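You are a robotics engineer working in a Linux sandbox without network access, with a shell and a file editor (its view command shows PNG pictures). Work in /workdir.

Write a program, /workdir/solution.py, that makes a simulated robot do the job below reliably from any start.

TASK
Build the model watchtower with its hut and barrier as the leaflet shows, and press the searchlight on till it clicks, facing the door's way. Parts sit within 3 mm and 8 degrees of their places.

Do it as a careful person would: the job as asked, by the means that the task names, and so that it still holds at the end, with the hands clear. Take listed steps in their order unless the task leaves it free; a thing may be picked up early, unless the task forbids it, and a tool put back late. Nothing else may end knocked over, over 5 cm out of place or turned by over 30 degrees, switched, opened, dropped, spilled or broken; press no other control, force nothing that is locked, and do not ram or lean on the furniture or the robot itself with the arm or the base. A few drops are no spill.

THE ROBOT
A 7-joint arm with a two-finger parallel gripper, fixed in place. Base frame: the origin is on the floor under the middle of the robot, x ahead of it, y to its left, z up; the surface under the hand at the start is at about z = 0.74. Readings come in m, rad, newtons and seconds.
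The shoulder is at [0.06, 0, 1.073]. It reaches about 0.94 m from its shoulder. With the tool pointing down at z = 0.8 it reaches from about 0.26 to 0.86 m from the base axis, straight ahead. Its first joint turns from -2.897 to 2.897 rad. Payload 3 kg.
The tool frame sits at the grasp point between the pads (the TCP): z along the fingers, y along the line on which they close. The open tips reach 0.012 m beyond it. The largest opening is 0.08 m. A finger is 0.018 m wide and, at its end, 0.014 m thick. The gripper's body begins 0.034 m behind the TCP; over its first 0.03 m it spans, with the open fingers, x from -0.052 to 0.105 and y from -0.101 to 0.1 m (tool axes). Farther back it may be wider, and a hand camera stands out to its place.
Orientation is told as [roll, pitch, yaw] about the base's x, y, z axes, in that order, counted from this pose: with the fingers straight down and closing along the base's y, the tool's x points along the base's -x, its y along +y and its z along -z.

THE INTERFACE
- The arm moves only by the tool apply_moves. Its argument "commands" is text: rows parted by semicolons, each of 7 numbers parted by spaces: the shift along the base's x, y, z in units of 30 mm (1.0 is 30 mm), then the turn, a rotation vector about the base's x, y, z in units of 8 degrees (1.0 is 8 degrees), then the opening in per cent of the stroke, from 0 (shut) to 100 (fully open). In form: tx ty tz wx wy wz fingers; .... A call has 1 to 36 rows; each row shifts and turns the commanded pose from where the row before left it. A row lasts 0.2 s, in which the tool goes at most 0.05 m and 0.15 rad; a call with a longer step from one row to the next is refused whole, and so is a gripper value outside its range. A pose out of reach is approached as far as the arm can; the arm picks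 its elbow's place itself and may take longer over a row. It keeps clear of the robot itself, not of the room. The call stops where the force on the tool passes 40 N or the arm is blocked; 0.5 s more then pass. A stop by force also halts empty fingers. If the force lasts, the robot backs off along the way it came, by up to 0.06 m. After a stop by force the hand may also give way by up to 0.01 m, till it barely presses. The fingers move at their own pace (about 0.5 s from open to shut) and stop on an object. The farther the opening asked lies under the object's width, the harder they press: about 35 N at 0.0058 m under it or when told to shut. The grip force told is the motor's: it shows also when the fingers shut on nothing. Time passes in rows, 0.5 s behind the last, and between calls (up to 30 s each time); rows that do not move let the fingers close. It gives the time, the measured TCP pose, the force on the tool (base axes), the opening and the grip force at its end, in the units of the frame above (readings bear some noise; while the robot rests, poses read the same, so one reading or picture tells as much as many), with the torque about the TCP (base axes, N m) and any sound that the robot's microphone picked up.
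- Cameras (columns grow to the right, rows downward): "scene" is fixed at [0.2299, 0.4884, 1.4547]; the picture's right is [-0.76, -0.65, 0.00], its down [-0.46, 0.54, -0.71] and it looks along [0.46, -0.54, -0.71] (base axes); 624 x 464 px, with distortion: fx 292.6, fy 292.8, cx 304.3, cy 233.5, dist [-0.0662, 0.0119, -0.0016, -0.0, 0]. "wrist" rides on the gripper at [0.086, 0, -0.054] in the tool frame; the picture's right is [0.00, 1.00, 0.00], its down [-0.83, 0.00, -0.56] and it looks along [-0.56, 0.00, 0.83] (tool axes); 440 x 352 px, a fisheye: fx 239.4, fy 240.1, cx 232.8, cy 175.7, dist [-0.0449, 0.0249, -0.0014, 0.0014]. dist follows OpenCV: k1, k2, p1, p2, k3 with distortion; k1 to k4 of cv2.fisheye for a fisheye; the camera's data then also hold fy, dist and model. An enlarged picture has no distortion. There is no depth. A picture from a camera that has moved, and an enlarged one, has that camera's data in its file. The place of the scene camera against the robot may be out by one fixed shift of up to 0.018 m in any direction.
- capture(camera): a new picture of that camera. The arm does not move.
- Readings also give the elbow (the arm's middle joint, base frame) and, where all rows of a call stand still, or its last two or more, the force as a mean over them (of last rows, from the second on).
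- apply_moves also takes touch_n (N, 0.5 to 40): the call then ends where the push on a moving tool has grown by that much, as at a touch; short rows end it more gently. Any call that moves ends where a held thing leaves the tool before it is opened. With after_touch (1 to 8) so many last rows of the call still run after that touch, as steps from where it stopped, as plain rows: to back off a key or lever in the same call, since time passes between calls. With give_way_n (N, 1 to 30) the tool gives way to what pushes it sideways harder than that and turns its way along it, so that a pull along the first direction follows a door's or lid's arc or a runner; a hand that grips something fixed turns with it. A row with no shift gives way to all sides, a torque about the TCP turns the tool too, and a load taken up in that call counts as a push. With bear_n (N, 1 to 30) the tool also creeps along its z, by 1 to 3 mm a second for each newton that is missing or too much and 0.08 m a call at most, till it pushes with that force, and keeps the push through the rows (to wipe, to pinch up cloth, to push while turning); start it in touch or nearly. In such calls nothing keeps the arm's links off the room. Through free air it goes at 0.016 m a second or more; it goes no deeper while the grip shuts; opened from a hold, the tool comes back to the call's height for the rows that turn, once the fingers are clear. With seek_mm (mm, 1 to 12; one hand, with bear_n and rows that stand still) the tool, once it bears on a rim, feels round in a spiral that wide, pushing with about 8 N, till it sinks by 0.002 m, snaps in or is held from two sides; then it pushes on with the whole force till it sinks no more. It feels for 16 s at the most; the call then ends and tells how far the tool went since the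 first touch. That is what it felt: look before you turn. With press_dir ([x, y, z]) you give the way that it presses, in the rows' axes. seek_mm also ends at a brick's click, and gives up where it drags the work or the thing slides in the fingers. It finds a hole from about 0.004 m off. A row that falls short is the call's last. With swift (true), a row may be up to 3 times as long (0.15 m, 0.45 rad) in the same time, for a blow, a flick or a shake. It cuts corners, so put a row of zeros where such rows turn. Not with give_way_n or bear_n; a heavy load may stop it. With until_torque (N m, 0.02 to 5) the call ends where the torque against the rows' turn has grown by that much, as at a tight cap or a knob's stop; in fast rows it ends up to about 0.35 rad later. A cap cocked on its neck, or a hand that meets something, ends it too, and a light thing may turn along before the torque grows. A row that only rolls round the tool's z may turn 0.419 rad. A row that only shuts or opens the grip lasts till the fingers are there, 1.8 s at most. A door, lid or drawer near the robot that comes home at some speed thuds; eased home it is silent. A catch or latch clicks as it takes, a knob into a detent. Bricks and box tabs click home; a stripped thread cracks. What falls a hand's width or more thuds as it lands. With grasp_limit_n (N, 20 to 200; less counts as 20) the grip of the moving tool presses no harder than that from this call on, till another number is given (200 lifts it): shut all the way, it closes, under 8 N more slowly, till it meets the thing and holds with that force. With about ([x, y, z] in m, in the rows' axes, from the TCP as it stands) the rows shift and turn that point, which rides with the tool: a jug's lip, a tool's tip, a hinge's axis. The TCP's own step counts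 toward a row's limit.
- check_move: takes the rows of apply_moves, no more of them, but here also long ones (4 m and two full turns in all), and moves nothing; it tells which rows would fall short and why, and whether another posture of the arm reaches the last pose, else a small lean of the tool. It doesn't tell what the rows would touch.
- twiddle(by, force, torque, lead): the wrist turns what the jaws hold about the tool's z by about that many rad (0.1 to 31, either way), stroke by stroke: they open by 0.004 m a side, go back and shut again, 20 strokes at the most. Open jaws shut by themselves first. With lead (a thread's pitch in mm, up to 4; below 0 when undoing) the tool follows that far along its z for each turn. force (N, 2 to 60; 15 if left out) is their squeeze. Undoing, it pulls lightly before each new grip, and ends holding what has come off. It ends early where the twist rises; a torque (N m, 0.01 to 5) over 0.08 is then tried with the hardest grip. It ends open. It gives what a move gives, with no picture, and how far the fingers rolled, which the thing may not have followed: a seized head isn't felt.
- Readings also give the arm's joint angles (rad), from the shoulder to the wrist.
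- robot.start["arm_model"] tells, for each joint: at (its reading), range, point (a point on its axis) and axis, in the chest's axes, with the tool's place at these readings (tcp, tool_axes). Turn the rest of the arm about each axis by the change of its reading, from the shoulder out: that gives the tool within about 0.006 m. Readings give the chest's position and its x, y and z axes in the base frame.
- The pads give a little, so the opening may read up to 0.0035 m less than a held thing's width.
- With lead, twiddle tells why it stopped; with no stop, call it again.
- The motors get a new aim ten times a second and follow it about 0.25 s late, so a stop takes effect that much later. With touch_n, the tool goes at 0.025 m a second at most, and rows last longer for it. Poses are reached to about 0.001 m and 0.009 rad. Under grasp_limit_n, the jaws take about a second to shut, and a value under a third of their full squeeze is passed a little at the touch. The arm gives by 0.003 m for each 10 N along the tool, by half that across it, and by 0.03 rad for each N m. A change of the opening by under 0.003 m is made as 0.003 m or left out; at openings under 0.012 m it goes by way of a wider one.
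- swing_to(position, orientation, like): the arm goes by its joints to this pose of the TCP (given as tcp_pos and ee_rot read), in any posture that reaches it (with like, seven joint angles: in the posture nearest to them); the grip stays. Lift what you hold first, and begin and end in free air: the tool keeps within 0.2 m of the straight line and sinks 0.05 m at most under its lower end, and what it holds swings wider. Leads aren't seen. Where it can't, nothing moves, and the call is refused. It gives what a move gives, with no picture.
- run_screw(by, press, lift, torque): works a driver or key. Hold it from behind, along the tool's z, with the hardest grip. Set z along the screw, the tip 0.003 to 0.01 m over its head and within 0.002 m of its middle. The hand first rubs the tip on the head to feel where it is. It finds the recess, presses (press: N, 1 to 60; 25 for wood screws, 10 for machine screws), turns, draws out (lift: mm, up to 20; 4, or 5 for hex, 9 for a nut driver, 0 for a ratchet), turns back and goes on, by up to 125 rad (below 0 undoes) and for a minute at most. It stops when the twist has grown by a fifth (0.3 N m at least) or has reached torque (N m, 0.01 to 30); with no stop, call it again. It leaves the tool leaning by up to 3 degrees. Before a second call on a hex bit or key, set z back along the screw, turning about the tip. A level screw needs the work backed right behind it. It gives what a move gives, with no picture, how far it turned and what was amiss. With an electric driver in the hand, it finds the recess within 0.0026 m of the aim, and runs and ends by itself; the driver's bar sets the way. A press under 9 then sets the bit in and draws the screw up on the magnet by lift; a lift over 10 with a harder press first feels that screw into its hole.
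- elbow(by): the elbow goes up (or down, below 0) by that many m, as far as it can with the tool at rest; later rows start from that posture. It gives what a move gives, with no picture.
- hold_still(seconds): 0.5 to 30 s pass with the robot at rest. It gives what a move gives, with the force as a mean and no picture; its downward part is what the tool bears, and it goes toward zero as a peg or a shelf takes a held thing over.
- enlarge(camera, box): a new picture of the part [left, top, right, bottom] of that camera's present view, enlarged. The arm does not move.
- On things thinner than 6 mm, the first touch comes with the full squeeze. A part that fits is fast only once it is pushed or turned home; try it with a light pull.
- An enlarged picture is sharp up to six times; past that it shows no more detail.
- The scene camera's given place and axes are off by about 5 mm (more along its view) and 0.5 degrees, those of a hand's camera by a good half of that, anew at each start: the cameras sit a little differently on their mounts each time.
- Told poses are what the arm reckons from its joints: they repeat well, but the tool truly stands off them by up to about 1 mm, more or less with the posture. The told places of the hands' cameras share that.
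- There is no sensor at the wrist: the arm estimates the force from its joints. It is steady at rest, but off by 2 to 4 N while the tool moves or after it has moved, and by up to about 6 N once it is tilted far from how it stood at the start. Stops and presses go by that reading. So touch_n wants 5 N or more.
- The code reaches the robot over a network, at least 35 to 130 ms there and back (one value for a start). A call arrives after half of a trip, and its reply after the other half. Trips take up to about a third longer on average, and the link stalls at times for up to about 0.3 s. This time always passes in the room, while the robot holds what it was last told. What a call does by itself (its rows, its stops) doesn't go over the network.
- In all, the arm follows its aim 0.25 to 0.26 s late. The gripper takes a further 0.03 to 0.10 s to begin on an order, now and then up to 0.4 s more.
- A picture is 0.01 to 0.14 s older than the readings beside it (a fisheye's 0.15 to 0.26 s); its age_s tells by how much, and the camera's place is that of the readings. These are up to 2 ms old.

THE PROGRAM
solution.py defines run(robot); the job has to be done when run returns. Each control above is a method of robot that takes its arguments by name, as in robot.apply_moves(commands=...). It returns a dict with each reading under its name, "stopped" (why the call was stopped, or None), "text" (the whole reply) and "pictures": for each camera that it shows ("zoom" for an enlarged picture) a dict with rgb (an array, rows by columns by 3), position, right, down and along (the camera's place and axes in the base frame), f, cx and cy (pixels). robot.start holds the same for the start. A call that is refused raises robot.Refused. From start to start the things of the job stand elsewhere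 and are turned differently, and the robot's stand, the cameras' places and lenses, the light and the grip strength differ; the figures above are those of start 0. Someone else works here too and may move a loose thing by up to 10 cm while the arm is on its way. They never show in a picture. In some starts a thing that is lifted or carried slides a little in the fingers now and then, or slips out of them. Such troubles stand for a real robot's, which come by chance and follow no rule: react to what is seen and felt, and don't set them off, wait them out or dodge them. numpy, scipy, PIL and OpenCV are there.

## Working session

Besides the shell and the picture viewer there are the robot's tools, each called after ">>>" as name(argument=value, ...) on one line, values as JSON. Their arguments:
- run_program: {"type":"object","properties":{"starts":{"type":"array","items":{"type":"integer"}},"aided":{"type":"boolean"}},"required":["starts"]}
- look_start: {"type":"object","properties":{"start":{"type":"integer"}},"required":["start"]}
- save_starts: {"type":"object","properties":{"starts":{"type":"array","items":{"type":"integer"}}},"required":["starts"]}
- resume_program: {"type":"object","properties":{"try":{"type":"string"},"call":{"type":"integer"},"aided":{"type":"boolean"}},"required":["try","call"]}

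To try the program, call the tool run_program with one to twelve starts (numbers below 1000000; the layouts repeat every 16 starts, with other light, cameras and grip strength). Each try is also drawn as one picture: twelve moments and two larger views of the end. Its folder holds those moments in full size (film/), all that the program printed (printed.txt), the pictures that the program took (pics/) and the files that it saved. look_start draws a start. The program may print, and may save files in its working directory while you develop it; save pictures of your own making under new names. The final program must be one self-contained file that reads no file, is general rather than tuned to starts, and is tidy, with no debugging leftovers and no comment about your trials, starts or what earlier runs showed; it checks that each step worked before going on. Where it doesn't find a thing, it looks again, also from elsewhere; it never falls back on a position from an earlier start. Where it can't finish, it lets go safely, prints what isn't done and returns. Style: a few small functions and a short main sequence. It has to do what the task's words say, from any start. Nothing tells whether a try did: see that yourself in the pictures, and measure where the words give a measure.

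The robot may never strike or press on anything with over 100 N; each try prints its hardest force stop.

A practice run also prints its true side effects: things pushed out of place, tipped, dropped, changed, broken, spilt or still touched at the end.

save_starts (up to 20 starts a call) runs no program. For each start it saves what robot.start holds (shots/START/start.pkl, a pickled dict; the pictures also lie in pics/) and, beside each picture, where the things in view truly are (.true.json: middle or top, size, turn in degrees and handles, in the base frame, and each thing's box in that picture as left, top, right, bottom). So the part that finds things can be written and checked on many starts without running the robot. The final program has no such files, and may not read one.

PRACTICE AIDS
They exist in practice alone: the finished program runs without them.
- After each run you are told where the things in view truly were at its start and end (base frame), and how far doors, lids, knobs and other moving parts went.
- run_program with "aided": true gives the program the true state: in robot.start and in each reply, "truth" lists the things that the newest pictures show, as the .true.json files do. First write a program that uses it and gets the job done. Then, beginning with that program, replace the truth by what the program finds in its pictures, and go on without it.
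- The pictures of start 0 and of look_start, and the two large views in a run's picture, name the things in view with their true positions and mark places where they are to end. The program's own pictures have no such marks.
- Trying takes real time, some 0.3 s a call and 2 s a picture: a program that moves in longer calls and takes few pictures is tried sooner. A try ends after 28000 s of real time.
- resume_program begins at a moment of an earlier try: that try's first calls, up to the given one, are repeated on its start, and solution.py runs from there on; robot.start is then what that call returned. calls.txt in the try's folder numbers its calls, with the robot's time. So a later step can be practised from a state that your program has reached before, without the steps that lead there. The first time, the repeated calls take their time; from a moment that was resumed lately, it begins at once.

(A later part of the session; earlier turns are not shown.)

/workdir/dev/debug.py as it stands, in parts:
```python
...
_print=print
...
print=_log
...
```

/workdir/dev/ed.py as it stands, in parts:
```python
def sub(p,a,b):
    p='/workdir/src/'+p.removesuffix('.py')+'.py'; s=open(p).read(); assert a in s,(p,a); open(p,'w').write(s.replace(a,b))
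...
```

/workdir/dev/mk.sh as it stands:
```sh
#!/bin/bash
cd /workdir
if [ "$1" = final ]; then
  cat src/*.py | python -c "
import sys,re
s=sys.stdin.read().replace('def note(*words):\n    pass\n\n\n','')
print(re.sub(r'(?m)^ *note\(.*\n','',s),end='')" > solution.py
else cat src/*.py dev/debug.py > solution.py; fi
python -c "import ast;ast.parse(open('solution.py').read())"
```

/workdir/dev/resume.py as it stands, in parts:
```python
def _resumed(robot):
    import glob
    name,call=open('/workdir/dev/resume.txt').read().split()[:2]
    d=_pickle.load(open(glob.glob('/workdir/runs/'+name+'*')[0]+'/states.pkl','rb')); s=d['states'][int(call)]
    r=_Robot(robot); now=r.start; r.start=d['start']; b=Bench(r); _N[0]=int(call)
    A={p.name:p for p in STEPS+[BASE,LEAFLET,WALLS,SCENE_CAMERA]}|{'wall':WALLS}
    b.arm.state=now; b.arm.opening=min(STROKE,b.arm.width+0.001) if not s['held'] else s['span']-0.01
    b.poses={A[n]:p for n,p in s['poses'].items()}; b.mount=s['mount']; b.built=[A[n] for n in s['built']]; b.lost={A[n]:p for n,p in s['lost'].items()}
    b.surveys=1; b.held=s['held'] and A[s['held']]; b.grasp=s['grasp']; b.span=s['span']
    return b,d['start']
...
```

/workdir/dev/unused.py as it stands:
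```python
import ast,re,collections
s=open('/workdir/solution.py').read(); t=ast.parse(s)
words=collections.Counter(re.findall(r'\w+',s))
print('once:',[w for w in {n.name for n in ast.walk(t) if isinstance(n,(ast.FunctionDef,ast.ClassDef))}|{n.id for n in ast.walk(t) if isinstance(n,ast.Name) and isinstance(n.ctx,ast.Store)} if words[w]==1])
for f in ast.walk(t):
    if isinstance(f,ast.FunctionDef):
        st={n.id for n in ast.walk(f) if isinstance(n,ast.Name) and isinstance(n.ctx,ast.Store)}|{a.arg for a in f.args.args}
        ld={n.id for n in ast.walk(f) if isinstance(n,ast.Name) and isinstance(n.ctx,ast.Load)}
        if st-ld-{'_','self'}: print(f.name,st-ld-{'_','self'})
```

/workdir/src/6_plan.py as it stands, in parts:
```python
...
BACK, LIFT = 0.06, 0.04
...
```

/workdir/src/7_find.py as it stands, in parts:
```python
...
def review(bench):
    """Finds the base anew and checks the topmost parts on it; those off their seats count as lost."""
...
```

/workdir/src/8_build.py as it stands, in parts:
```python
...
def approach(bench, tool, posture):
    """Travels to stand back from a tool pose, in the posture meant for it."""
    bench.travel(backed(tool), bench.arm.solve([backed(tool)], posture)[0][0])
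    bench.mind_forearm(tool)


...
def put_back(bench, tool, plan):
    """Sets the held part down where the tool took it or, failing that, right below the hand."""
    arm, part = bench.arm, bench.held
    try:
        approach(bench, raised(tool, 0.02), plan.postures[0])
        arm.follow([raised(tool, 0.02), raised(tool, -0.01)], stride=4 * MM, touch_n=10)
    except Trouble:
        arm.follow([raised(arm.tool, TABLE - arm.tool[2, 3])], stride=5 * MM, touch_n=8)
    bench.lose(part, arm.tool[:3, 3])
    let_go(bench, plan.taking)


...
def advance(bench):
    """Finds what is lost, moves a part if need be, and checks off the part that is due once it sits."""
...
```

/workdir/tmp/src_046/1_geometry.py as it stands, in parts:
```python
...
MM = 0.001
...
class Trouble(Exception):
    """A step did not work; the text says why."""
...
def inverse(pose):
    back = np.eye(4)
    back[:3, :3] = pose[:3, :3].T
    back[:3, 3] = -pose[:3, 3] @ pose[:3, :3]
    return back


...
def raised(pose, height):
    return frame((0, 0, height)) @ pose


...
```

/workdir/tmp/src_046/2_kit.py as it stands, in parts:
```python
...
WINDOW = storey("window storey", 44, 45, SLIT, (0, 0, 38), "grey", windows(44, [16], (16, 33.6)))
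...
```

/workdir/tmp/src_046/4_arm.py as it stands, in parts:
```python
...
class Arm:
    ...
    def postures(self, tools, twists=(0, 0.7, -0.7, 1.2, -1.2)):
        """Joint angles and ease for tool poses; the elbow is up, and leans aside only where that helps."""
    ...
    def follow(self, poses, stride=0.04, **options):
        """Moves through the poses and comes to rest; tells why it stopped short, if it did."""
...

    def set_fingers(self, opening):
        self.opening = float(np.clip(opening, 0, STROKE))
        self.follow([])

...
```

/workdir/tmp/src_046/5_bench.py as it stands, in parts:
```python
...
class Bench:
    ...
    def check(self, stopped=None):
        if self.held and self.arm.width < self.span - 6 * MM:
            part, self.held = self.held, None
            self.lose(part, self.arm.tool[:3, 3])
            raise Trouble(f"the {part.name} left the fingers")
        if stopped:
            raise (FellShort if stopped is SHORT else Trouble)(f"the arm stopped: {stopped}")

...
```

View /workdir/tmp_ims.png

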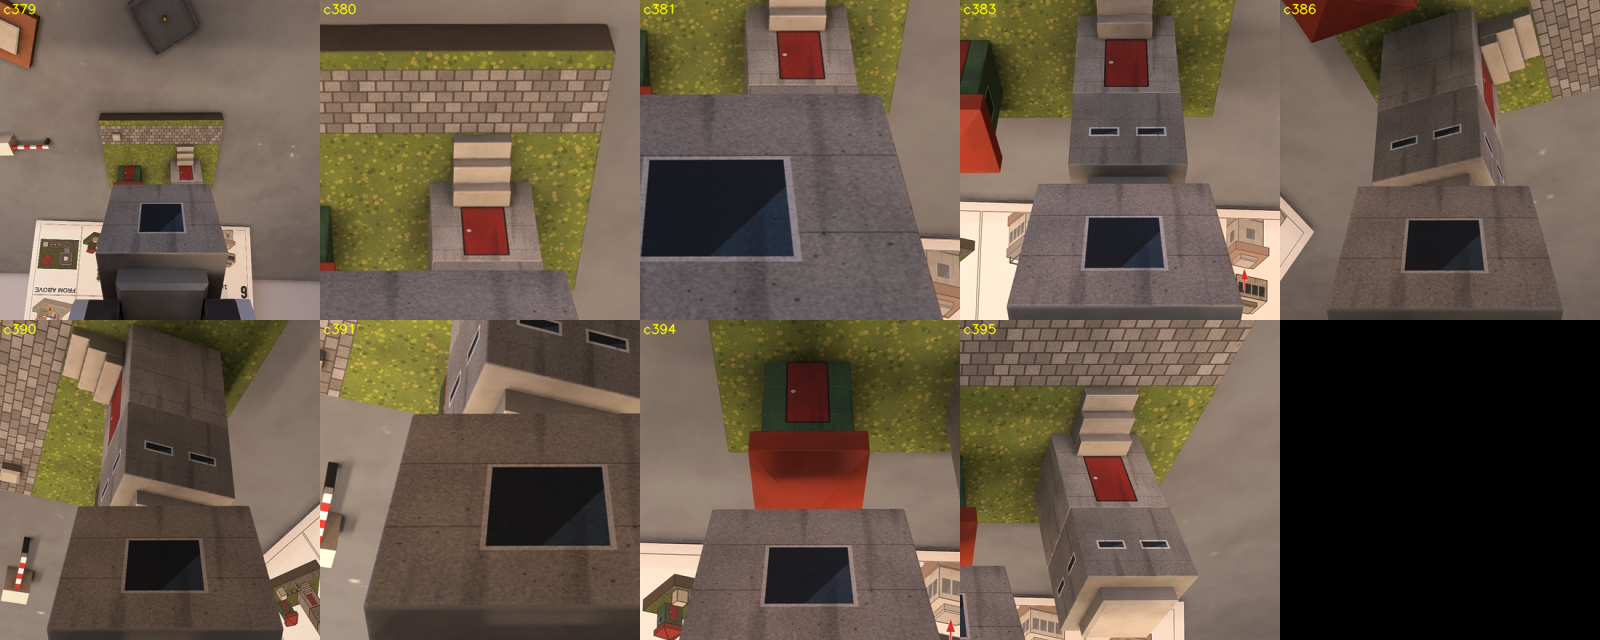

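```bash
cd /workdir; sed -n '368,378p' runs/052_start224/calls.txt; cat dev/debug.py | head -60; cat > solution.py <<'E'
def run(robot):
    s=robot.start
    print({k:s[k] for k in ('time','gripper_width','gripper_force','contact_force','stopped','tcp_pos') if k in s}); print(s.get('text','')[:300])
    for i in range(3):
        s=robot.hold_still(seconds=0.5); print({k:s[k] for k in ('time','gripper_width','gripper_force','contact_force','stopped')})
    s=robot.apply_moves(commands="0 0 0.5 0 0 0 36.25;0 0 0.5 0 0 0 36.25;0 0 0 0 0 0 36.25"); print({k:s[k] for k in ('time','gripper_width','gripper_force','contact_force','stopped')})
    s=robot.apply_moves(commands="0 0 0.5 0 0 0 36.25;0 0 0.5 0 0 0 36.25;0 0 0 0 0 0 36.25"); print({k:s[k] for k in ('time','gripper_width','gripper_force','contact_force','stopped')})
E
```

```text
368 634.6 s apply_moves
369 634.7 s enlarge
370 635.8 s apply_moves
371 639.2 s apply_moves
372 640.2 s apply_moves
373 641.4 s apply_moves
374 642.4 s apply_moves
375 644.8 s swing_to
376 646.9 s swing_to
377 648.9 s swing_to
378 651.0 s swing_to
# appended after the sources for practice runs: logs to log.txt and saves overlays
import sys as _sys, time as _time, pickle as _pickle, traceback as _tb
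np.set_printoptions(suppress=True,linewidth=200,precision=1)
_IMS=[];_LAB=[];_B=[];_T={};_N=[0];_LOG=open('log.txt','w');_SUM=[];_VIEWS=[]
_print=print
def _log(*w): _print(*w,file=_LOG,flush=True)
print=_log
def _draw(v,sh,pose):
    im=v.rgb.astype(np.uint8).copy(); _,px,al,ln=v.edges_of(sh,pose)
    for p,a,l in zip(px,al,ln):
        if np.abs(p).max()<5000 and l<500: cv2.line(im,tuple(((p-a*l*.2)*16).astype(int)),tuple(((p+a*l*.2)*16).astype(int)),(0,255,255),1,cv2.LINE_AA,4)
    return cv2.imencode('.jpg',im)[1]
def _d(a,b):
    s,t=difference(a,b); return '%s %s'%(s/MM,t/DEG)
def _tr(p):
    t=_T.get(p.name); return '' if not t else 'T%s y%d t%d'%((np.array(t['centre'])*1000).astype(int),t['yaw'],t['tilt'])
def _state():
    b=_B[0]
    return dict(poses={p.name:q for p,q in b.poses.items()},mount=b.mount,built=[p.name for p in b.built],lost={p.name:q for p,q in b.lost.items()},held=b.held and b.held.name,grasp=b.grasp,span=b.span,joints=b.arm.joints)
_STATES={}
def note(tag,*w):
    b=_B[0]; pre='%d %.0fs %s'%(_N[0],b.arm.state['time'],tag)
    if tag in('take','held','support','after','seen'):
        p,a,s,V=w
        if not V: return _log(pre,p.name,'no view')
        c,t=edge_support(p.shape,s,V)
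        _log(pre,p.name,_d(a,s),'m%.2f/%.2f'%(c/(t+.01),t),*((carry(s,p.shape.middle)/MM,_tr(p)) if tag!='held' else ())); _IMS.append(_draw(V[-1],p.shape,s)); _LAB.append('%d %s %s'%(_N[0],tag,p.name))
    elif tag=='plan':
        p,c=w; _STATES[_N[0]]=_state()
        _log(pre,p.name,c and '%s grasp %s z%s x%s span%.0f open%.0f/%.0f goal%s up%.1f j3 %.1f/%.1f'%('FINAL' if c.final else 'DRAG' if c.dragged else 'TIP' if c.tipped else 'STOP',c.grasp[:3,3]/MM,c.grasp[:3,2],c.grasp[:3,0],c.span/MM,c.taking/MM,c.leaving/MM,c.goal[:3,3]/MM,c.goal[2,2],c.postures[0][2],c.postures[1][2]),'cpu%.0f'%_time.process_time())
        if c and not c.final: _SUM.append(('drag:' if c.dragged else 'tip:' if c.tipped else 'stop:')+p.name.split()[-1])
    elif tag=='grip': _log(pre,'%.1f'%(w[1]/MM),w[2]['gripper_force'],w[2]['contact_force'])
    elif tag=='aim': _log(pre,w[1][0]/MM,w[1][1]/DEG)
    elif tag=='down': _log(pre,'T' if 'asked' in str(w[1]) else str(w[1])[:40],w[2][0]/MM,w[2][1]/DEG,w[3]['contact_force'])
    elif tag=='survey':
        _log(pre,'mount',_d(np.eye(4),b.mount),'missing',[p.name for p in STEPS if p not in b.poses])
    else:
        _log(pre,*w)
        if tag=='TROUBLE':
            _SUM.append('#%d %s'%(_N[0],str(w[0])[:60])); _STATES[_N[0]]=_state()
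            if sum(x[0]=='#' for x in _SUM)>=7: raise SystemError('dev limit')
_KNOWN={'stopped','text','time','tcp_pos','ee_rot','contact_force','torque','gripper_width','gripper_force','joint angles','elbow','chest position','chest axes','pictures','truth'}
class _Robot:
    def __init__(s,r): s.r=r; s.start=r.start; s.Refused=r.Refused
    def __getattr__(s,n):
        f=getattr(s.r,n)
        def g(**k):
            _N[0]+=1
            if _N[0]>1200: raise SystemError('dev calls')
            try: out=f(**k)
            except s.Refused as e: _log('  #%d'%_N[0],n,'REFUSED',str(e)[:200],k,_B[0].arm.joints.tolist()); raise
            if n=='swing_to' and np.abs(np.array(k['like'])-out['joint angles']).max()>.2: _log('  ~%d'%_N[0],'like',np.array(k['like']),'got',np.array(out['joint angles']),'from',_B[0].arm.joints)
            if n=='apply_moves':
                a=_B[0].arm; q=np.array(out['joint angles']); e=a.solve(a.chain(q[None])[2],a.joints)[0][0]
                if np.abs(e-q).max()>.25: _log('  ~%d'%_N[0],'rows expected',e,'got',q,'from',a.joints)
            tr=out.get('truth') or []
            for t in (tr['things'] if isinstance(tr,dict) else tr): _T[t['name']]=t
            extra={k:v for k,v in out.items() if k not in _KNOWN and not any(x in k for x in ('times;','joints allow','mean force'))}
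            extra={k:v for k,v in extra.items() if 'stop' not in k}; st=str(out.get('stopped'))
            if extra or st!='None' and 'as was asked' not in st: _log('  #%d'%_N[0],n,st[:90],extra or '')
```

>>> resume_program(try="052_start224", call=373)

```text
start 224: the program ran to its end; ended at 648 s after 5 calls; force stops 0; side effects: tower window is still touched; picture: runs/053_start224/film.png
truly, at the start (base frame, m): tower base middle [0.659, 0.324, 0.755], turned -87.0 degrees; door storey middle [0.787, 0.382, 0.77], turned 105.0 degrees; slit storey middle [0.783, 0.498, 0.763], turned -30.0 degrees; window storey middle [0.591, 0.113, 0.766], turned -86.0 degrees; tower ledge middle [0.501, 0.142, 0.751], turned -23.0 degrees; lookout cabin middle [0.699, 0.48, 0.762], turned 34.0 degrees; railed roof middle [0.76, 0.163, 0.752], turned -86.0 degrees; door stair middle [0.583, 0.47, 0.749], turned 14.0 degrees; sentry hut middle [0.519, 0.354, 0.764], turned 60.0 degrees; pointed roof middle [0.769, 0.272, 0.751], turned 83.0 degrees; striped barrier middle [0.65, 0.121, 0.752], turned -86.0 degrees; searchlight middle [0.422, 0.04, 0.75], turned -114.0 degrees
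truly, at the end (base frame, m): tower base middle [0.659, 0.324, 0.755], turned -87.0 degrees; door storey middle [0.677, 0.36, 0.792], turned -87.0 degrees; slit storey middle [0.677, 0.36, 0.837], turned 3.0 degrees; window storey middle [0.591, 0.113, 0.867], turned -86.0 degrees; tower ledge middle [0.501, 0.142, 0.751], turned -23.0 degrees; lookout cabin middle [0.376, 0.437, 0.762], turned 49.0 degrees; railed roof middle [0.477, 0.317, 0.752], turned -56.0 degrees; door stair middle [0.643, 0.357, 0.771], turned -87.0 degrees; sentry hut middle [0.69, 0.277, 0.786], turned -87.0 degrees; pointed roof middle [0.69, 0.278, 0.815], turned -177.0 degrees; striped barrier middle [0.65, 0.121, 0.752], turned -86.0 degrees; searchlight middle [0.422, 0.04, 0.75], turned -114.0 degrees; leaflet middle [0.929, 0.3, 0.873], turned -90.0 degrees
{'time': 642.0, 'gripper_width': 0.044, 'gripper_force': 36.0, 'contact_force': [-1.1, -0.8, -3.6], 'stopped': None, 'tcp_pos': [0.5926, 0.1121, 0.8105]}
time: 642.0
tcp_pos: [0.5926, 0.1121, 0.8105]
ee_rot: [0.0, -0.002, -3.075]
contact_force: [-1.1, -0.8, -3.6]
torque: [0.11, -0.11, 0.08]
gripper_width: 0.044
gripper_force: 36.0
joint angles: [0.208, 0.443, 0.0, 2.231, 0.0, 0.471, -3.0]
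elbow: [0.2649, 0.0431, 1.3231]
joints allow a turn about the 
{'time': 643.0, 'gripper_width': 0.044, 'gripper_force': 35.6, 'contact_force': [-1.1, -0.8, -3.5], 'stopped': None}
{'time': 644.1, 'gripper_width': 0.044, 'gripper_force': 35.8, 'contact_force': [-1.1, -0.8, -3.6], 'stopped': None}
{'time': 645.2, 'gripper_width': 0.044, 'gripper_force': 35.6, 'contact_force': [-1.2, -0.8, -3.6], 'stopped': None}
{'time': 646.4, 'gripper_width': 0.044, 'gripper_force': 36.5, 'contact_force': [-0.6, -0.1, -0.9], 'stopped': None}
{'time': 647.7, 'gripper_width': 0.044, 'gripper_force': 35.9, 'contact_force': [-0.3, -2.0, -1.3], 'stopped': None}
```

```bash
cd /workdir; cat > tmp/e.py <<'E'
import sys; sys.path.insert(0,'/workdir/dev')
from ed import *
sub('4_arm.py','''    def set_fingers(self, opening):''','''    def grips_something(self):
        self.follow([])
        return self.state["gripper_force"] > 5

    def set_fingers(self, opening):''')
sub('5_bench.py','''        if self.held and self.arm.width < self.span - 6 * MM:
            part, self.held = self.held, None
''','''        """Raises trouble if the held part has slipped or the arm has stopped."""
        if self.held and self.arm.width < self.span - 6 * MM:
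            if self.arm.grips_something():
                tool, self.span = self.arm.tool, self.arm.width
                self.grasp = self.grasp @ inverse(tool) @ raised(tool, 0.02)
                raise Trouble(f"the {self.held.name} has slid down and hangs by a narrower place")
            part, self.held = self.held, None
''')
sub('8_build.py','''    try:
        approach(bench, raised(tool, 0.02), plan.postures[0])
        arm.follow([raised(tool, 0.02), raised(tool, -0.01)], stride=4 * MM, touch_n=10)
    except Trouble:
''','''    for _ in range(2):
        with contextlib.suppress(Trouble):
            approach(bench, raised(tool, 0.02), plan.postures[0])
            arm.follow([raised(tool, 0.02), raised(tool, -0.01)], stride=4 * MM, touch_n=10)
            break
        if not bench.held:
            return
    else:
''')
E
python tmp/e.py; grep -n -B1 -A8 "def raised" src/1_geometry.py; cat > dev/x_peg.py <<'E'

def _go(b):
    global grip
    g0=grip; done=[]
    def grip(bench,part,plan):
        g0(bench,part,plan)
        if not done:
            done.append(1); a=bench.arm
            a.set_fingers(0.06); a.follow([raised(a.tool,0.023)]); a.set_fingers(plan.span-0.015); _print('peg',a.width,a.state['gripper_force'])
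    for k in range(3):
        try: advance(b)
        except Trouble as t: _print('T',t,b.held,b.arm.width); review(b)
        if WINDOW in b.built: break
E
echo "052_start224 363" > dev/resume.txt; dev/mk.sh; cat dev/resume.py dev/x_peg.py >> solution.py
```

```text
56-
57:def raised(pose, height):
58-    return frame((0, 0, height)) @ pose
59-
60-
61-def levelled(pose):
62-    return frame(pose[:3, 3]) @ spin(bearing(pose[:, 0]))
63-
64-
65-def difference(start, end):
```

>>> resume_program(try="052_start224", call=363)

```text
start 224: the program ran to its end; ended at 707 s after 53 calls; force stops 0; side effects: none; picture: runs/054_start224/film.png
truly, at the start (base frame, m): tower base middle [0.659, 0.324, 0.755], turned -87.0 degrees; door storey middle [0.787, 0.382, 0.77], turned 105.0 degrees; slit storey middle [0.783, 0.498, 0.763], turned -30.0 degrees; window storey middle [0.591, 0.113, 0.766], turned -86.0 degrees; tower ledge middle [0.501, 0.142, 0.751], turned -23.0 degrees; lookout cabin middle [0.699, 0.48, 0.762], turned 34.0 degrees; railed roof middle [0.76, 0.163, 0.752], turned -86.0 degrees; door stair middle [0.583, 0.47, 0.749], turned 14.0 degrees; sentry hut middle [0.519, 0.354, 0.764], turned 60.0 degrees; pointed roof middle [0.769, 0.272, 0.751], turned 83.0 degrees; striped barrier middle [0.65, 0.121, 0.752], turned -86.0 degrees; searchlight middle [0.422, 0.04, 0.75], turned -114.0 degrees
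truly, at the end (base frame, m): tower base middle [0.659, 0.324, 0.755], turned -87.0 degrees; door storey middle [0.677, 0.36, 0.792], turned -87.0 degrees; slit storey middle [0.677, 0.36, 0.837], turned 3.0 degrees; window storey middle [0.677, 0.36, 0.878], turned -177.0 degrees; tower ledge middle [0.501, 0.142, 0.751], turned -23.0 degrees; lookout cabin middle [0.376, 0.437, 0.762], turned 49.0 degrees; railed roof middle [0.477, 0.317, 0.752], turned -56.0 degrees; door stair middle [0.643, 0.357, 0.771], turned -86.0 degrees; sentry hut middle [0.69, 0.278, 0.786], turned -87.0 degrees; pointed roof middle [0.69, 0.278, 0.815], turned -177.0 degrees; striped barrier middle [0.65, 0.121, 0.752], turned -86.0 degrees; searchlight middle [0.422, 0.04, 0.75], turned -114.0 degrees; leaflet middle [0.929, 0.3, 0.873], turned -90.0 degrees
peg 0.0432 35.8
T the window storey left the fingers None 0.0291
built 6 []
```

```bash
cd /workdir; cat > tmp/e.py <<'E'
import sys; sys.path.insert(0,'/workdir/dev')
from ed import *
sub('5_bench.py','raised(tool, 0.02)\n','raised(tool, 0.03)\n')
sub('8_build.py','''            approach(bench, raised(tool, 0.02), plan.postures[0])
            arm.follow([raised(tool, 0.02), raised(tool, -0.01)], stride=4 * MM, touch_n=10)
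''','''            approach(bench, raised(tool, LIFT), plan.postures[0])
            arm.follow([raised(tool, LIFT), raised(tool, -0.01)], stride=4 * MM, touch_n=10)
''')
E
python tmp/e.py; sed -i 's/0.023/0.0272/' dev/x_peg.py; dev/mk.sh; cat dev/resume.py dev/x_peg.py >> solution.py
```

```text
(no output)
```

>>> resume_program(try="052_start224", call=363)

```text
start 224: the program ran to its end; ended at 712 s after 54 calls; force stops 0; side effects: none; picture: runs/055_start224/film.png
truly, at the start (base frame, m): tower base middle [0.659, 0.324, 0.755], turned -87.0 degrees; door storey middle [0.787, 0.382, 0.77], turned 105.0 degrees; slit storey middle [0.783, 0.498, 0.763], turned -30.0 degrees; window storey middle [0.591, 0.113, 0.766], turned -86.0 degrees; tower ledge middle [0.501, 0.142, 0.751], turned -23.0 degrees; lookout cabin middle [0.699, 0.48, 0.762], turned 34.0 degrees; railed roof middle [0.76, 0.163, 0.752], turned -86.0 degrees; door stair middle [0.583, 0.47, 0.749], turned 14.0 degrees; sentry hut middle [0.519, 0.354, 0.764], turned 60.0 degrees; pointed roof middle [0.769, 0.272, 0.751], turned 83.0 degrees; striped barrier middle [0.65, 0.121, 0.752], turned -86.0 degrees; searchlight middle [0.422, 0.04, 0.75], turned -114.0 degrees
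truly, at the end (base frame, m): tower base middle [0.659, 0.324, 0.755], turned -87.0 degrees; door storey middle [0.677, 0.36, 0.792], turned -87.0 degrees; slit storey middle [0.678, 0.36, 0.837], turned 3.0 degrees; window storey middle [0.678, 0.36, 0.878], turned -87.0 degrees; tower ledge middle [0.501, 0.142, 0.751], turned -23.0 degrees; lookout cabin middle [0.376, 0.437, 0.762], turned 49.0 degrees; railed roof middle [0.477, 0.317, 0.752], turned -56.0 degrees; door stair middle [0.643, 0.357, 0.771], turned -86.0 degrees; sentry hut middle [0.69, 0.278, 0.786], turned -87.0 degrees; pointed roof middle [0.69, 0.278, 0.815], turned -177.0 degrees; striped barrier middle [0.65, 0.121, 0.752], turned -86.0 degrees; searchlight middle [0.422, 0.04, 0.75], turned -114.0 degrees; leaflet middle [0.929, 0.3, 0.873], turned -90.0 degrees
peg 0.0298 17.3
T the window storey has slid down and hangs by a narrower place None 0.0797
built 6 []
```

```bash
cd /workdir; sed -i 's/_N\[0\]>1200/_N[0]>2000/' dev/debug.py; dev/mk.sh; awk 'length>120' src/*.py; python dev/unused.py; du -sh runs; df -h . | tail -1
```

```text
once: ['__getattr__', '_VIEWS']
1.6G	runs
/dev/vda        252G  3.2G   78G   4% /
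```

>>> run_program(starts=[230,236,237,238,239,240,241,242,243,244,245,246])

```text
start 230: the program ran to its end; ended at 892 s after 524 calls; force stops 0; side effects: none; picture: runs/056_start230/film.png
truly, at the start (base frame, m): tower base middle [0.532, 0.448, 0.755], turned 105.0 degrees; door storey middle [0.65, 0.035, 0.77], turned 173.0 degrees; slit storey middle [0.676, 0.47, 0.763], turned 56.0 degrees; window storey middle [0.659, -0.054, 0.766], turned 13.0 degrees; tower ledge middle [0.74, 0.281, 0.751], turned -62.0 degrees; lookout cabin middle [0.648, 0.635, 0.762], turned 143.0 degrees; railed roof middle [0.788, 0.055, 0.752], turned 137.0 degrees; door stair middle [0.723, 0.569, 0.749], turned -100.0 degrees; sentry hut middle [0.523, 0.591, 0.764], turned 82.0 degrees; pointed roof middle [0.709, 0.372, 0.751], turned -121.0 degrees; striped barrier middle [0.619, 0.269, 0.752], turned 146.0 degrees; searchlight middle [0.458, 0.191, 0.75], turned 177.0 degrees
truly, at the end (base frame, m): tower base middle [0.532, 0.448, 0.755], turned 105.0 degrees; door storey middle [0.522, 0.409, 0.792], turned 105.0 degrees; slit storey middle [0.522, 0.409, 0.837], turned 15.0 degrees; window storey middle [0.522, 0.409, 0.878], turned 104.0 degrees; tower ledge middle [0.522, 0.409, 0.908], turned -76.0 degrees; lookout cabin middle [0.522, 0.41, 0.933], turned 104.0 degrees; railed roof middle [0.521, 0.41, 0.959], turned -166.0 degrees; door stair middle [0.555, 0.418, 0.771], turned 104.0 degrees; sentry hut middle [0.493, 0.487, 0.786], turned 105.0 degrees; pointed roof middle [0.493, 0.487, 0.815], turned -75.0 degrees; striped barrier middle [0.563, 0.493, 0.774], turned 105.0 degrees; searchlight middle [0.522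, 0.41, 0.979], turned 105.0 degrees; leaflet middle [0.929, 0.35, 0.873], turned -90.0 degrees
cpu 184 built 11 ['stop:cabin', 'drag:stair', 'drag:stair', 'drag:stair', 'stop:stair', 'stop:searchlight']

start 236: the program ran to its end; ended at 766 s after 436 calls; force stops 0; side effects: none; picture: runs/056_start236/film.png
truly, at the start (base frame, m): tower base middle [0.522, 0.255, 0.755], turned -64.0 degrees; door storey middle [0.418, -0.065, 0.77], turned -52.0 degrees; slit storey middle [0.708, 0.475, 0.763], turned -140.0 degrees; window storey middle [0.761, 0.014, 0.766], turned -140.0 degrees; tower ledge middle [0.506, 0.437, 0.751], turned -59.0 degrees; lookout cabin middle [0.685, 0.287, 0.762], turned -79.0 degrees; railed roof middle [0.661, -0.191, 0.752], turned 33.0 degrees; door stair middle [0.653, 0.147, 0.749], turned -41.0 degrees; sentry hut middle [0.754, 0.295, 0.764], turned 167.0 degrees; pointed roof middle [0.568, 0.1, 0.751], turned -71.0 degrees; striped barrier middle [0.819, -0.169, 0.752], turned -88.0 degrees; searchlight middle [0.528, -0.087, 0.75], turned 20.0 degrees
truly, at the end (base frame, m): tower base middle [0.522, 0.255, 0.755], turned -64.0 degrees; door storey middle [0.525, 0.296, 0.792], turned -64.0 degrees; slit storey middle [0.525, 0.296, 0.837], turned -64.0 degrees; window storey middle [0.525, 0.296, 0.878], turned -65.0 degrees; tower ledge middle [0.525, 0.297, 0.908], turned -65.0 degrees; lookout cabin middle [0.525, 0.297, 0.933], turned -65.0 degrees; railed roof middle [0.526, 0.297, 0.959], turned 115.0 degrees; door stair middle [0.493, 0.28, 0.771], turned -65.0 degrees; sentry hut middle [0.568, 0.224, 0.786], turned -64.0 degrees; pointed roof middle [0.568, 0.224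, 0.815], turned -64.0 degrees; striped barrier middle [0.499, 0.206, 0.774], turned -65.0 degrees; searchlight middle [0.525, 0.297, 0.979], turned -65.0 degrees
cpu 177 built 11 ['stop:stair', 'stop:searchlight', 'stop:searchlight']

start 237: the program ran to its end; ended at 727 s after 421 calls; force stops 0; side effects: none; picture: runs/056_start237/film.png
truly, at the start (base frame, m): tower base middle [0.397, 0.583, 0.755], turned -50.0 degrees; door storey middle [0.305, 0.722, 0.77], turned -27.0 degrees; slit storey middle [0.22, 0.569, 0.763], turned 84.0 degrees; window storey middle [0.541, 0.41, 0.766], turned -42.0 degrees; tower ledge middle [0.551, 0.533, 0.751], turned 58.0 degrees; lookout cabin middle [0.224, 0.796, 0.762], turned 124.0 degrees; railed roof middle [0.428, 0.74, 0.752], turned -108.0 degrees; door stair middle [0.16, 0.653, 0.749], turned -82.0 degrees; sentry hut middle [0.375, 0.432, 0.764], turned -78.0 degrees; pointed roof middle [0.482, 0.675, 0.751], turned 13.0 degrees; striped barrier middle [0.344, 0.345, 0.752], turned 158.0 degrees; searchlight middle [0.588, 0.467, 0.75], turned -175.0 degrees
truly, at the end (base frame, m): tower base middle [0.397, 0.583, 0.755], turned -50.0 degrees; door storey middle [0.39, 0.623, 0.792], turned -51.0 degrees; slit storey middle [0.39, 0.622, 0.837], turned 39.0 degrees; window storey middle [0.39, 0.622, 0.878], turned -51.0 degrees; tower ledge middle [0.39, 0.623, 0.908], turned 39.0 degrees; lookout cabin middle [0.39, 0.623, 0.933], turned 129.0 degrees; railed roof middle [0.39, 0.623, 0.959], turned -141.0 degrees; door stair middle [0.364, 0.601, 0.771], turned -51.0 degrees; sentry hut middle [0.449, 0.564, 0.786], turned -50.0 degrees; pointed roof middle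 [0.449, 0.564, 0.815], turned 40.0 degrees; striped barrier middle [0.387, 0.529, 0.774], turned -51.0 degrees; searchlight middle [0.389, 0.623, 0.979], turned -51.0 degrees
cpu 135 built 11 ['stop:roof', '#157 the door storey is not where it was', 'stop:searchlight']

start 238: the program ran to its end; ended at 684 s after 398 calls; force stops 0; side effects: none; picture: runs/056_start238/film.png
truly, at the start (base frame, m): tower base middle [0.693, 0.151, 0.755], turned 25.0 degrees; door storey middle [0.519, 0.132, 0.77], turned 149.0 degrees; slit storey middle [0.763, 0.38, 0.763], turned -136.0 degrees; window storey middle [0.757, -0.17, 0.766], turned 106.0 degrees; tower ledge middle [0.593, 0.496, 0.751], turned -168.0 degrees; lookout cabin middle [0.5, 0.228, 0.762], turned -123.0 degrees; railed roof middle [0.584, -0.104, 0.752], turned 8.0 degrees; door stair middle [0.585, 0.278, 0.749], turned -30.0 degrees; sentry hut middle [0.458, 0.503, 0.764], turned 54.0 degrees; pointed roof middle [0.661, 0.381, 0.751], turned 166.0 degrees; striped barrier middle [0.759, -0.015, 0.752], turned 139.0 degrees; searchlight middle [0.42, 0.164, 0.75], turned -180.0 degrees
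truly, at the end (base frame, m): tower base middle [0.693, 0.151, 0.755], turned 25.0 degrees; door storey middle [0.653, 0.155, 0.792], turned 25.0 degrees; slit storey middle [0.653, 0.154, 0.837], turned -65.0 degrees; window storey middle [0.653, 0.154, 0.878], turned 115.0 degrees; tower ledge middle [0.653, 0.154, 0.908], turned -155.0 degrees; lookout cabin middle [0.654, 0.154, 0.933], turned -155.0 degrees; railed roof middle [0.653, 0.154, 0.959], turned 25.0 degrees; door stair middle [0.668, 0.123, 0.771], turned 25.0 degrees; sentry hut middle [0.725, 0.196, 0.786], turned 25.0 degrees; pointed roof middle [0.726, 0.196, 0.815], turned 115.0 degrees; striped barrier middle [0.743, 0.127, 0.774], turned 24.0 degrees; searchlight middle [0.654, 0.153, 0.979], turned 25.0 degrees; leaflet middle [0.934, 0.225, 0.873], turned -90.0 degrees
cpu 129 built 11 ['stop:stair', 'stop:searchlight']

start 239: the program ran to its end; ended at 850 s after 496 calls; force stops 0; side effects: none; picture: runs/056_start239/film.png
truly, at the start (base frame, m): tower base middle [0.707, 0.252, 0.755], turned -103.0 degrees; door storey middle [0.826, 0.021, 0.77], turned 124.0 degrees; slit storey middle [0.708, 0.512, 0.763], turned 42.0 degrees; window storey middle [0.412, 0.25, 0.766], turned -105.0 degrees; tower ledge middle [0.692, 0.415, 0.751], turned 57.0 degrees; lookout cabin middle [0.537, 0.405, 0.762], turned -130.0 degrees; railed roof middle [0.61, -0.083, 0.752], turned 102.0 degrees; door stair middle [0.697, 0.597, 0.749], turned -154.0 degrees; sentry hut middle [0.479, 0.523, 0.764], turned 115.0 degrees; pointed roof middle [0.492, 0.113, 0.751], turned 178.0 degrees; striped barrier middle [0.562, 0.309, 0.752], turned -157.0 degrees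; searchlight middle [0.652, 0.018, 0.75], turned 121.0 degrees
truly, at the end (base frame, m): tower base middle [0.707, 0.252, 0.755], turned -103.0 degrees; door storey middle [0.734, 0.282, 0.792], turned -103.0 degrees; slit storey middle [0.735, 0.282, 0.837], turned -13.0 degrees; window storey middle [0.735, 0.282, 0.878], turned -103.0 degrees; tower ledge middle [0.735, 0.282, 0.908], turned 77.0 degrees; lookout cabin middle [0.736, 0.282, 0.933], turned -103.0 degrees; railed roof middle [0.736, 0.282, 0.959], turned 167.0 degrees; door stair middle [0.7, 0.289, 0.771], turned -103.0 degrees; sentry hut middle [0.723, 0.199, 0.786], turned -103.0 degrees; pointed roof middle [0.724, 0.199, 0.815], turned 77.0 degrees; striped barrier middle [0.658, 0.227, 0.774], turned -103.0 degrees; searchlight middle [0.736, 0.282, 0.98], turned -103.0 degrees
cpu 171 built 11 ['stop:storey', 'drag:stair', 'stop:stair', '#392 the railed roof left the fingers', 'stop:searchlight']

start 240: the program ran to its end; ended at 770 s after 426 calls; force stops 0; side effects: none; picture: runs/056_start240/film.png
truly, at the start (base frame, m): tower base middle [0.659, 0.324, 0.755], turned -87.0 degrees; door storey middle [0.787, 0.382, 0.77], turned 105.0 degrees; slit storey middle [0.783, 0.498, 0.763], turned -30.0 degrees; window storey middle [0.591, 0.113, 0.766], turned -86.0 degrees; tower ledge middle [0.501, 0.142, 0.751], turned -23.0 degrees; lookout cabin middle [0.699, 0.48, 0.762], turned 34.0 degrees; railed roof middle [0.76, 0.163, 0.752], turned -86.0 degrees; door stair middle [0.583, 0.47, 0.749], turned 14.0 degrees; sentry hut middle [0.519, 0.354, 0.764], turned 60.0 degrees; pointed roof middle [0.769, 0.272, 0.751], turned 83.0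 degrees; striped barrier middle [0.65, 0.121, 0.752], turned -86.0 degrees; searchlight middle [0.422, 0.04, 0.75], turned -114.0 degrees
truly, at the end (base frame, m): tower base middle [0.659, 0.324, 0.755], turned -87.0 degrees; door storey middle [0.678, 0.36, 0.792], turned -87.0 degrees; slit storey middle [0.678, 0.36, 0.837], turned 3.0 degrees; window storey middle [0.678, 0.36, 0.878], turned -87.0 degrees; tower ledge middle [0.678, 0.36, 0.908], turned -87.0 degrees; lookout cabin middle [0.678, 0.361, 0.933], turned 3.0 degrees; railed roof middle [0.678, 0.36, 0.959], turned -87.0 degrees; door stair middle [0.643, 0.358, 0.771], turned -87.0 degrees; sentry hut middle [0.69, 0.277, 0.786], turned -87.0 degrees; pointed roof middle [0.69, 0.278, 0.815], turned 93.0 degrees; striped barrier middle [0.619, 0.287, 0.774], turned -87.0 degrees; searchlight middle [0.677, 0.36, 0.979], turned -88.0 degrees
cpu 153 built 11 ['drag:storey', 'stop:cabin', 'stop:stair', 'stop:searchlight']

start 241: the program ran to its end; ended at 658 s after 383 calls; force stops 0; side effects: none; picture: runs/056_start241/film.png
truly, at the start (base frame, m): tower base middle [0.6, -0.221, 0.755], turned 97.0 degrees; door storey middle [0.598, -0.484, 0.77], turned -69.0 degrees; slit storey middle [0.615, 0.026, 0.763], turned -62.0 degrees; window storey middle [0.396, -0.476, 0.766], turned 55.0 degrees; tower ledge middle [0.773, -0.295, 0.751], turned -127.0 degrees; lookout cabin middle [0.814, 0.006, 0.762], turned -55.0 degrees; railed roof middle [0.356, -0.264, 0.752], turned 141.0 degrees; door stair middle [0.639, -0.387, 0.749], turned -2.0 degrees; sentry hut middle [0.945, -0.072, 0.764], turned 104.0 degrees; pointed roof middle [0.512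, -0.342, 0.751], turned -156.0 degrees; striped barrier middle [0.431, -0.382, 0.752], turned -42.0 degrees; searchlight middle [0.433, -0.624, 0.75], turned -7.0 degrees
truly, at the end (base frame, m): tower base middle [0.601, -0.221, 0.755], turned 97.0 degrees; door storey middle [0.585, -0.258, 0.792], turned 97.0 degrees; slit storey middle [0.585, -0.258, 0.837], turned -83.0 degrees; window storey middle [0.585, -0.259, 0.878], turned 97.0 degrees; tower ledge middle [0.586, -0.258, 0.908], turned -83.0 degrees; lookout cabin middle [0.585, -0.258, 0.933], turned -83.0 degrees; railed roof middle [0.585, -0.258, 0.959], turned -173.0 degrees; door stair middle [0.619, -0.254, 0.771], turned 97.0 degrees; sentry hut middle [0.567, -0.177, 0.786], turned 97.0 degrees; pointed roof middle [0.567, -0.176, 0.815], turned -173.0 degrees; striped barrier middle [0.638, -0.181, 0.774], turned 97.0 degrees; searchlight middle [0.586, -0.258, 0.979], turned 97.0 degrees; leaflet middle [0.834, -0.48, 0.873], turned -135.0 degrees
cpu 120 built 11 ['stop:searchlight']

start 242: the program ran to its end; ended at 979 s after 548 calls; force stops 0; side effects: none; picture: runs/056_start242/film.png
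truly, at the start (base frame, m): tower base middle [0.476, 0.517, 0.755], turned -50.0 degrees; door storey middle [0.824, 0.329, 0.77], turned -14.0 degrees; slit storey middle [0.305, 0.764, 0.763], turned 115.0 degrees; window storey middle [0.432, 0.366, 0.766], turned -159.0 degrees; tower ledge middle [0.34, 0.381, 0.751], turned 47.0 degrees; lookout cabin middle [0.242, 0.538, 0.762], turned 165.0 degrees; railed roof middle [0.524, 0.646, 0.752], turned 138.0 degrees; door stair middle [0.329, 0.51, 0.749], turned -121.0 degrees; sentry hut middle [0.386, 0.717, 0.764], turned 96.0 degrees; pointed roof middle [0.616, 0.382, 0.751], turned 111.0 degrees; striped barrier middle [0.592, 0.22, 0.752], turned 164.0 degrees; searchlight middle [0.79, 0.464, 0.75], turned 51.0 degrees
truly, at the end (base frame, m): tower base middle [0.476, 0.517, 0.755], turned -50.0 degrees; door storey middle [0.468, 0.557, 0.792], turned -51.0 degrees; slit storey middle [0.469, 0.557, 0.837], turned 129.0 degrees; window storey middle [0.469, 0.558, 0.878], turned -141.0 degrees; tower ledge middle [0.469, 0.558, 0.908], turned -51.0 degrees; lookout cabin middle [0.469, 0.558, 0.933], turned 129.0 degrees; railed roof middle [0.469, 0.558, 0.959], turned 129.0 degrees; door stair middle [0.442, 0.535, 0.771], turned -50.0 degrees; sentry hut middle [0.528, 0.498, 0.786], turned -50.0 degrees; pointed roof middle [0.528, 0.498, 0.815], turned 130.0 degrees; striped barrier middle [0.465, 0.463, 0.774], turned -50.0 degrees; searchlight middle [0.468, 0.558, 0.979], turned -51.0 degrees; leaflet middle [0.653, 0.734, 0.873], turned -46.0 degrees
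cpu 211 built 11 ['stop:roof', 'drag:searchlight', 'drag:searchlight', '#250 the slit storey left the fingers', 'stop:stair', 'stop:searchlight', 'stop:searchlight']

start 243: the program ran to its end; ended at 1063 s after 536 calls; force stops 0; side effects: none; picture: runs/056_start243/film.png
truly, at the start (base frame, m): tower base middle [0.652, 0.12, 0.755], turned -92.0 degrees; door storey middle [0.727, -0.03, 0.77], turned -70.0 degrees; slit storey middle [0.645, 0.487, 0.763], turned -103.0 degrees; window storey middle [0.777, 0.083, 0.766], turned 44.0 degrees; tower ledge middle [0.613, 0.27, 0.751], turned -36.0 degrees; lookout cabin middle [0.484, 0.136, 0.762], turned -71.0 degrees; railed roof middle [0.613, -0.032, 0.752], turned -26.0 degrees; door stair middle [0.798, 0.192, 0.749], turned 71.0 degrees; sentry hut middle [0.779, 0.284, 0.764], turned -66.0 degrees; pointed roof middle [0.755, -0.134, 0.751], turned -11.0 degrees; striped barrier middle [0.552, -0.186, 0.752], turned 26.0 degrees; searchlight middle [0.573, -0.109, 0.75], turned 45.0 degrees
truly, at the end (base frame, m): tower base middle [0.652, 0.12, 0.755], turned -92.0 degrees; door storey middle [0.674, 0.154, 0.792], turned -92.0 degrees; slit storey middle [0.674, 0.154, 0.837], turned -92.0 degrees; window storey middle [0.673, 0.154, 0.878], turned 88.0 degrees; tower ledge middle [0.673, 0.154, 0.908], turned -92.0 degrees; lookout cabin middle [0.673, 0.154, 0.933], turned -93.0 degrees; railed roof middle [0.673, 0.154, 0.959], turned -3.0 degrees; door stair middle [0.639, 0.155, 0.771], turned -93.0 degrees; sentry hut middle [0.679, 0.071, 0.786], turned -92.0 degrees; pointed roof middle [0.679, 0.071, 0.815], turned 178.0 degrees; striped barrier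 middle [0.609, 0.086, 0.774], turned -92.0 degrees; searchlight middle [0.672, 0.154, 0.979], turned -93.0 degrees
cpu 291 built 11 ['#112 the sentry hut is not where it was', '#179 the pointed roof left the fingers', 'tip:roof', '#239 the pointed roof left the fingers', 'tip:roof', 'stop:stair', 'stop:searchlight']

start 244: the program ran to its end; ended at 707 s after 406 calls; force stops 0; side effects: none; picture: runs/056_start244/film.png
truly, at the start (base frame, m): tower base middle [0.308, 0.567, 0.755], turned -44.0 degrees; door storey middle [0.433, 0.36, 0.77], turned 74.0 degrees; slit storey middle [0.019, 0.696, 0.763], turned 137.0 degrees; window storey middle [0.592, 0.432, 0.766], turned 139.0 degrees; tower ledge middle [0.264, 0.844, 0.751], turned 122.0 degrees; lookout cabin middle [0.143, 0.615, 0.762], turned -93.0 degrees; railed roof middle [0.475, 0.584, 0.752], turned 97.0 degrees; door stair middle [0.046, 0.803, 0.749], turned 76.0 degrees; sentry hut middle [0.354, 0.765, 0.764], turned 139.0 degrees; pointed roof middle [0.393, 0.645, 0.751], turned -136.0 degrees; striped barrier middle [0.545, 0.537, 0.752], turned 37.0 degrees; searchlight middle [0.497, 0.439, 0.75], turned -151.0 degrees
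truly, at the end (base frame, m): tower base middle [0.308, 0.567, 0.755], turned -44.0 degrees; door storey middle [0.297, 0.606, 0.792], turned -45.0 degrees; slit storey middle [0.297, 0.607, 0.837], turned 135.0 degrees; window storey middle [0.297, 0.607, 0.878], turned 135.0 degrees; tower ledge middle [0.297, 0.607, 0.908], turned 135.0 degrees; lookout cabin middle [0.298, 0.607, 0.933], turned -45.0 degrees; railed roof middle [0.298, 0.607, 0.959], turned 135.0 degrees; door stair middle [0.272, 0.581, 0.771], turned -44.0 degrees; sentry hut middle [0.362, 0.554, 0.786], turned -45.0 degrees; pointed roof middle [0.362, 0.554, 0.815], turned -135.0 degrees; striped barrier middle [0.303, 0.513, 0.774], turned -45.0 degrees; searchlight middle [0.297, 0.607, 0.979], turned -45.0 degrees
cpu 130 built 11 ['drag:ledge', 'stop:searchlight']

start 245: the program ran to its end; ended at 763 s after 447 calls; force stops 0; side effects: none; picture: runs/056_start245/film.png
truly, at the start (base frame, m): tower base middle [0.598, 0.182, 0.755], turned -24.0 degrees; door storey middle [0.661, -0.003, 0.77], turned 12.0 degrees; slit storey middle [0.423, 0.261, 0.763], turned -128.0 degrees; window storey middle [0.618, -0.113, 0.766], turned -104.0 degrees; tower ledge middle [0.598, 0.387, 0.751], turned -57.0 degrees; lookout cabin middle [0.563, 0.498, 0.762], turned 91.0 degrees; railed roof middle [0.524, -0.099, 0.752], turned 80.0 degrees; door stair middle [0.572, 0.313, 0.749], turned -117.0 degrees; sentry hut middle [0.801, 0.426, 0.764], turned 103.0 degrees; pointed roof middle [0.57, -0.013, 0.751], turned 52.0 degrees; striped barrier middle [0.759, 0.137, 0.752], turned -96.0 degrees; searchlight middle [0.665, 0.06, 0.75], turned -73.0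 degrees
truly, at the end (base frame, m): tower base middle [0.598, 0.183, 0.755], turned -24.0 degrees; door storey middle [0.574, 0.215, 0.792], turned -24.0 degrees; slit storey middle [0.574, 0.216, 0.837], turned -114.0 degrees; window storey middle [0.574, 0.216, 0.878], turned -114.0 degrees; tower ledge middle [0.574, 0.216, 0.908], turned -114.0 degrees; lookout cabin middle [0.575, 0.216, 0.933], turned 66.0 degrees; railed roof middle [0.575, 0.216, 0.959], turned 156.0 degrees; door stair middle [0.56, 0.183, 0.771], turned -23.0 degrees; sentry hut middle [0.654, 0.189, 0.786], turned -24.0 degrees; pointed roof middle [0.653, 0.189, 0.815], turned -24.0 degrees; striped barrier middle [0.614, 0.131, 0.774], turned -24.0 degrees; searchlight middle [0.574, 0.216, 0.979], turned -25.0 degrees
cpu 157 built 11 ['#280 the tower ledge left the fingers', '#325 the lookout cabin left the fingers', 'stop:searchlight']

start 246: the program ran to its end; ended at 831 s after 464 calls; force stops 0; side effects: none; picture: runs/056_start246/film.png
truly, at the start (base frame, m): tower base middle [0.532, 0.447, 0.755], turned 105.0 degrees; door storey middle [0.65, 0.035, 0.77], turned 173.0 degrees; slit storey middle [0.676, 0.47, 0.763], turned 56.0 degrees; window storey middle [0.659, -0.054, 0.766], turned 13.0 degrees; tower ledge middle [0.74, 0.281, 0.751], turned -62.0 degrees; lookout cabin middle [0.648, 0.635, 0.762], turned 143.0 degrees; railed roof middle [0.788, 0.055, 0.752], turned 137.0 degrees; door stair middle [0.723, 0.569, 0.749], turned -100.0 degrees; sentry hut middle [0.523, 0.591, 0.764], turned 82.0 degrees; pointed roof middle [0.709, 0.372, 0.751], turned -121.0 degrees; striped barrier middle [0.62, 0.268, 0.752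], turned 146.0 degrees; searchlight middle [0.458, 0.191, 0.75], turned 177.0 degrees
truly, at the end (base frame, m): tower base middle [0.532, 0.448, 0.755], turned 105.0 degrees; door storey middle [0.522, 0.409, 0.792], turned 105.0 degrees; slit storey middle [0.522, 0.409, 0.837], turned 16.0 degrees; window storey middle [0.522, 0.409, 0.878], turned 106.0 degrees; tower ledge middle [0.523, 0.409, 0.908], turned -74.0 degrees; lookout cabin middle [0.523, 0.409, 0.933], turned 106.0 degrees; railed roof middle [0.523, 0.409, 0.959], turned -164.0 degrees; door stair middle [0.556, 0.418, 0.771], turned 105.0 degrees; sentry hut middle [0.493, 0.487, 0.786], turned 105.0 degrees; pointed roof middle [0.493, 0.487, 0.815], turned -75.0 degrees; striped barrier middle [0.564, 0.492, 0.774], turned 105.0 degrees; searchlight middle [0.524, 0.409, 0.979], turned 106.0 degrees; leaflet middle [0.929, 0.35, 0.873], turned -90.0 degrees
cpu 162 built 11 ['stop:cabin', 'drag:stair', 'drag:stair', '#189 the door storey is not where it was', 'stop:stair', 'stop:searchlight']
```

```bash
cd /workdir; for d in runs/056*; do echo "$(basename $d) | $(grep -E 'All parts|not heard|Not in place|Giving' $d/log.txt | tr '\n' ' ') | $(grep -E "heard" $d/log.txt | tail -2 | cut -c1-110 | tr '\n' ' ')"; done; grep -E " push |down" runs/056_start239/log.txt | tail -4; grep -h "heard" runs/056*/log.txt | sed 's/.*heard/heard/' | sort | uniq -c
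```

```text
056_start230 | All parts are in place.  |   #510 apply_moves None {'heard': 'snap'} 
056_start236 | All parts are in place.  |   #422 apply_moves None {'heard': 'snap'} 
056_start237 | All parts are in place.  |   #408 apply_moves stopped in row 14: the force on the tool changed by as much as was asked; the commanded po  
056_start238 | All parts are in place.  |   #385 apply_moves stopped in row 16: the force on the tool changed by as much as was asked; the commanded po  
056_start239 | All parts are in place.  |   #483 apply_moves stopped in row 15: the force on the tool changed by as much as was asked; the commanded po  
056_start240 | All parts are in place.  |   #414 apply_moves stopped in row 16: the force on the tool changed by as much as was asked; the commanded po  
056_start241 | All parts are in place.  |   #370 apply_moves stopped in row 14: the force on the tool changed by as much as was asked; the commanded po  
056_start242 | All parts are in place.  |   #532 apply_moves None {'heard': 'snap'} 
056_start243 | All parts are in place.  |   #523 apply_moves stopped in row 14: the force on the tool changed by as much as was asked; the commanded po  
056_start244 | All parts are in place.  |   #393 apply_moves None {'heard': 'snap'} 
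056_start245 | All parts are in place.  |   #433 apply_moves None {'heard': 'snap'} 
056_start246 | All parts are in place.  |   #451 apply_moves stopped in row 15: the force on the tool changed by as much as was asked; the commanded po  
448 782s down T [ 0.4  0.1 -0.8] [-0.2  0.1  0.2] [1.9, 2.1, 2.0]
477 830s down T [1.4 0.7 8.5] [-0.1  0.3 -0.1] [-1.2, 0.5, 1.0]
480 834s down T [0.3 0.2 8.2] [ 0.2 -0.5 -0.1] [-1.3, 1.1, 2.2]
483 839s down T [ 0.4 -0.5  3.3] [-0.4 -0.1  0.1] [0.1, 0.8, 0.3]
     12 heard': 'snap'}
```

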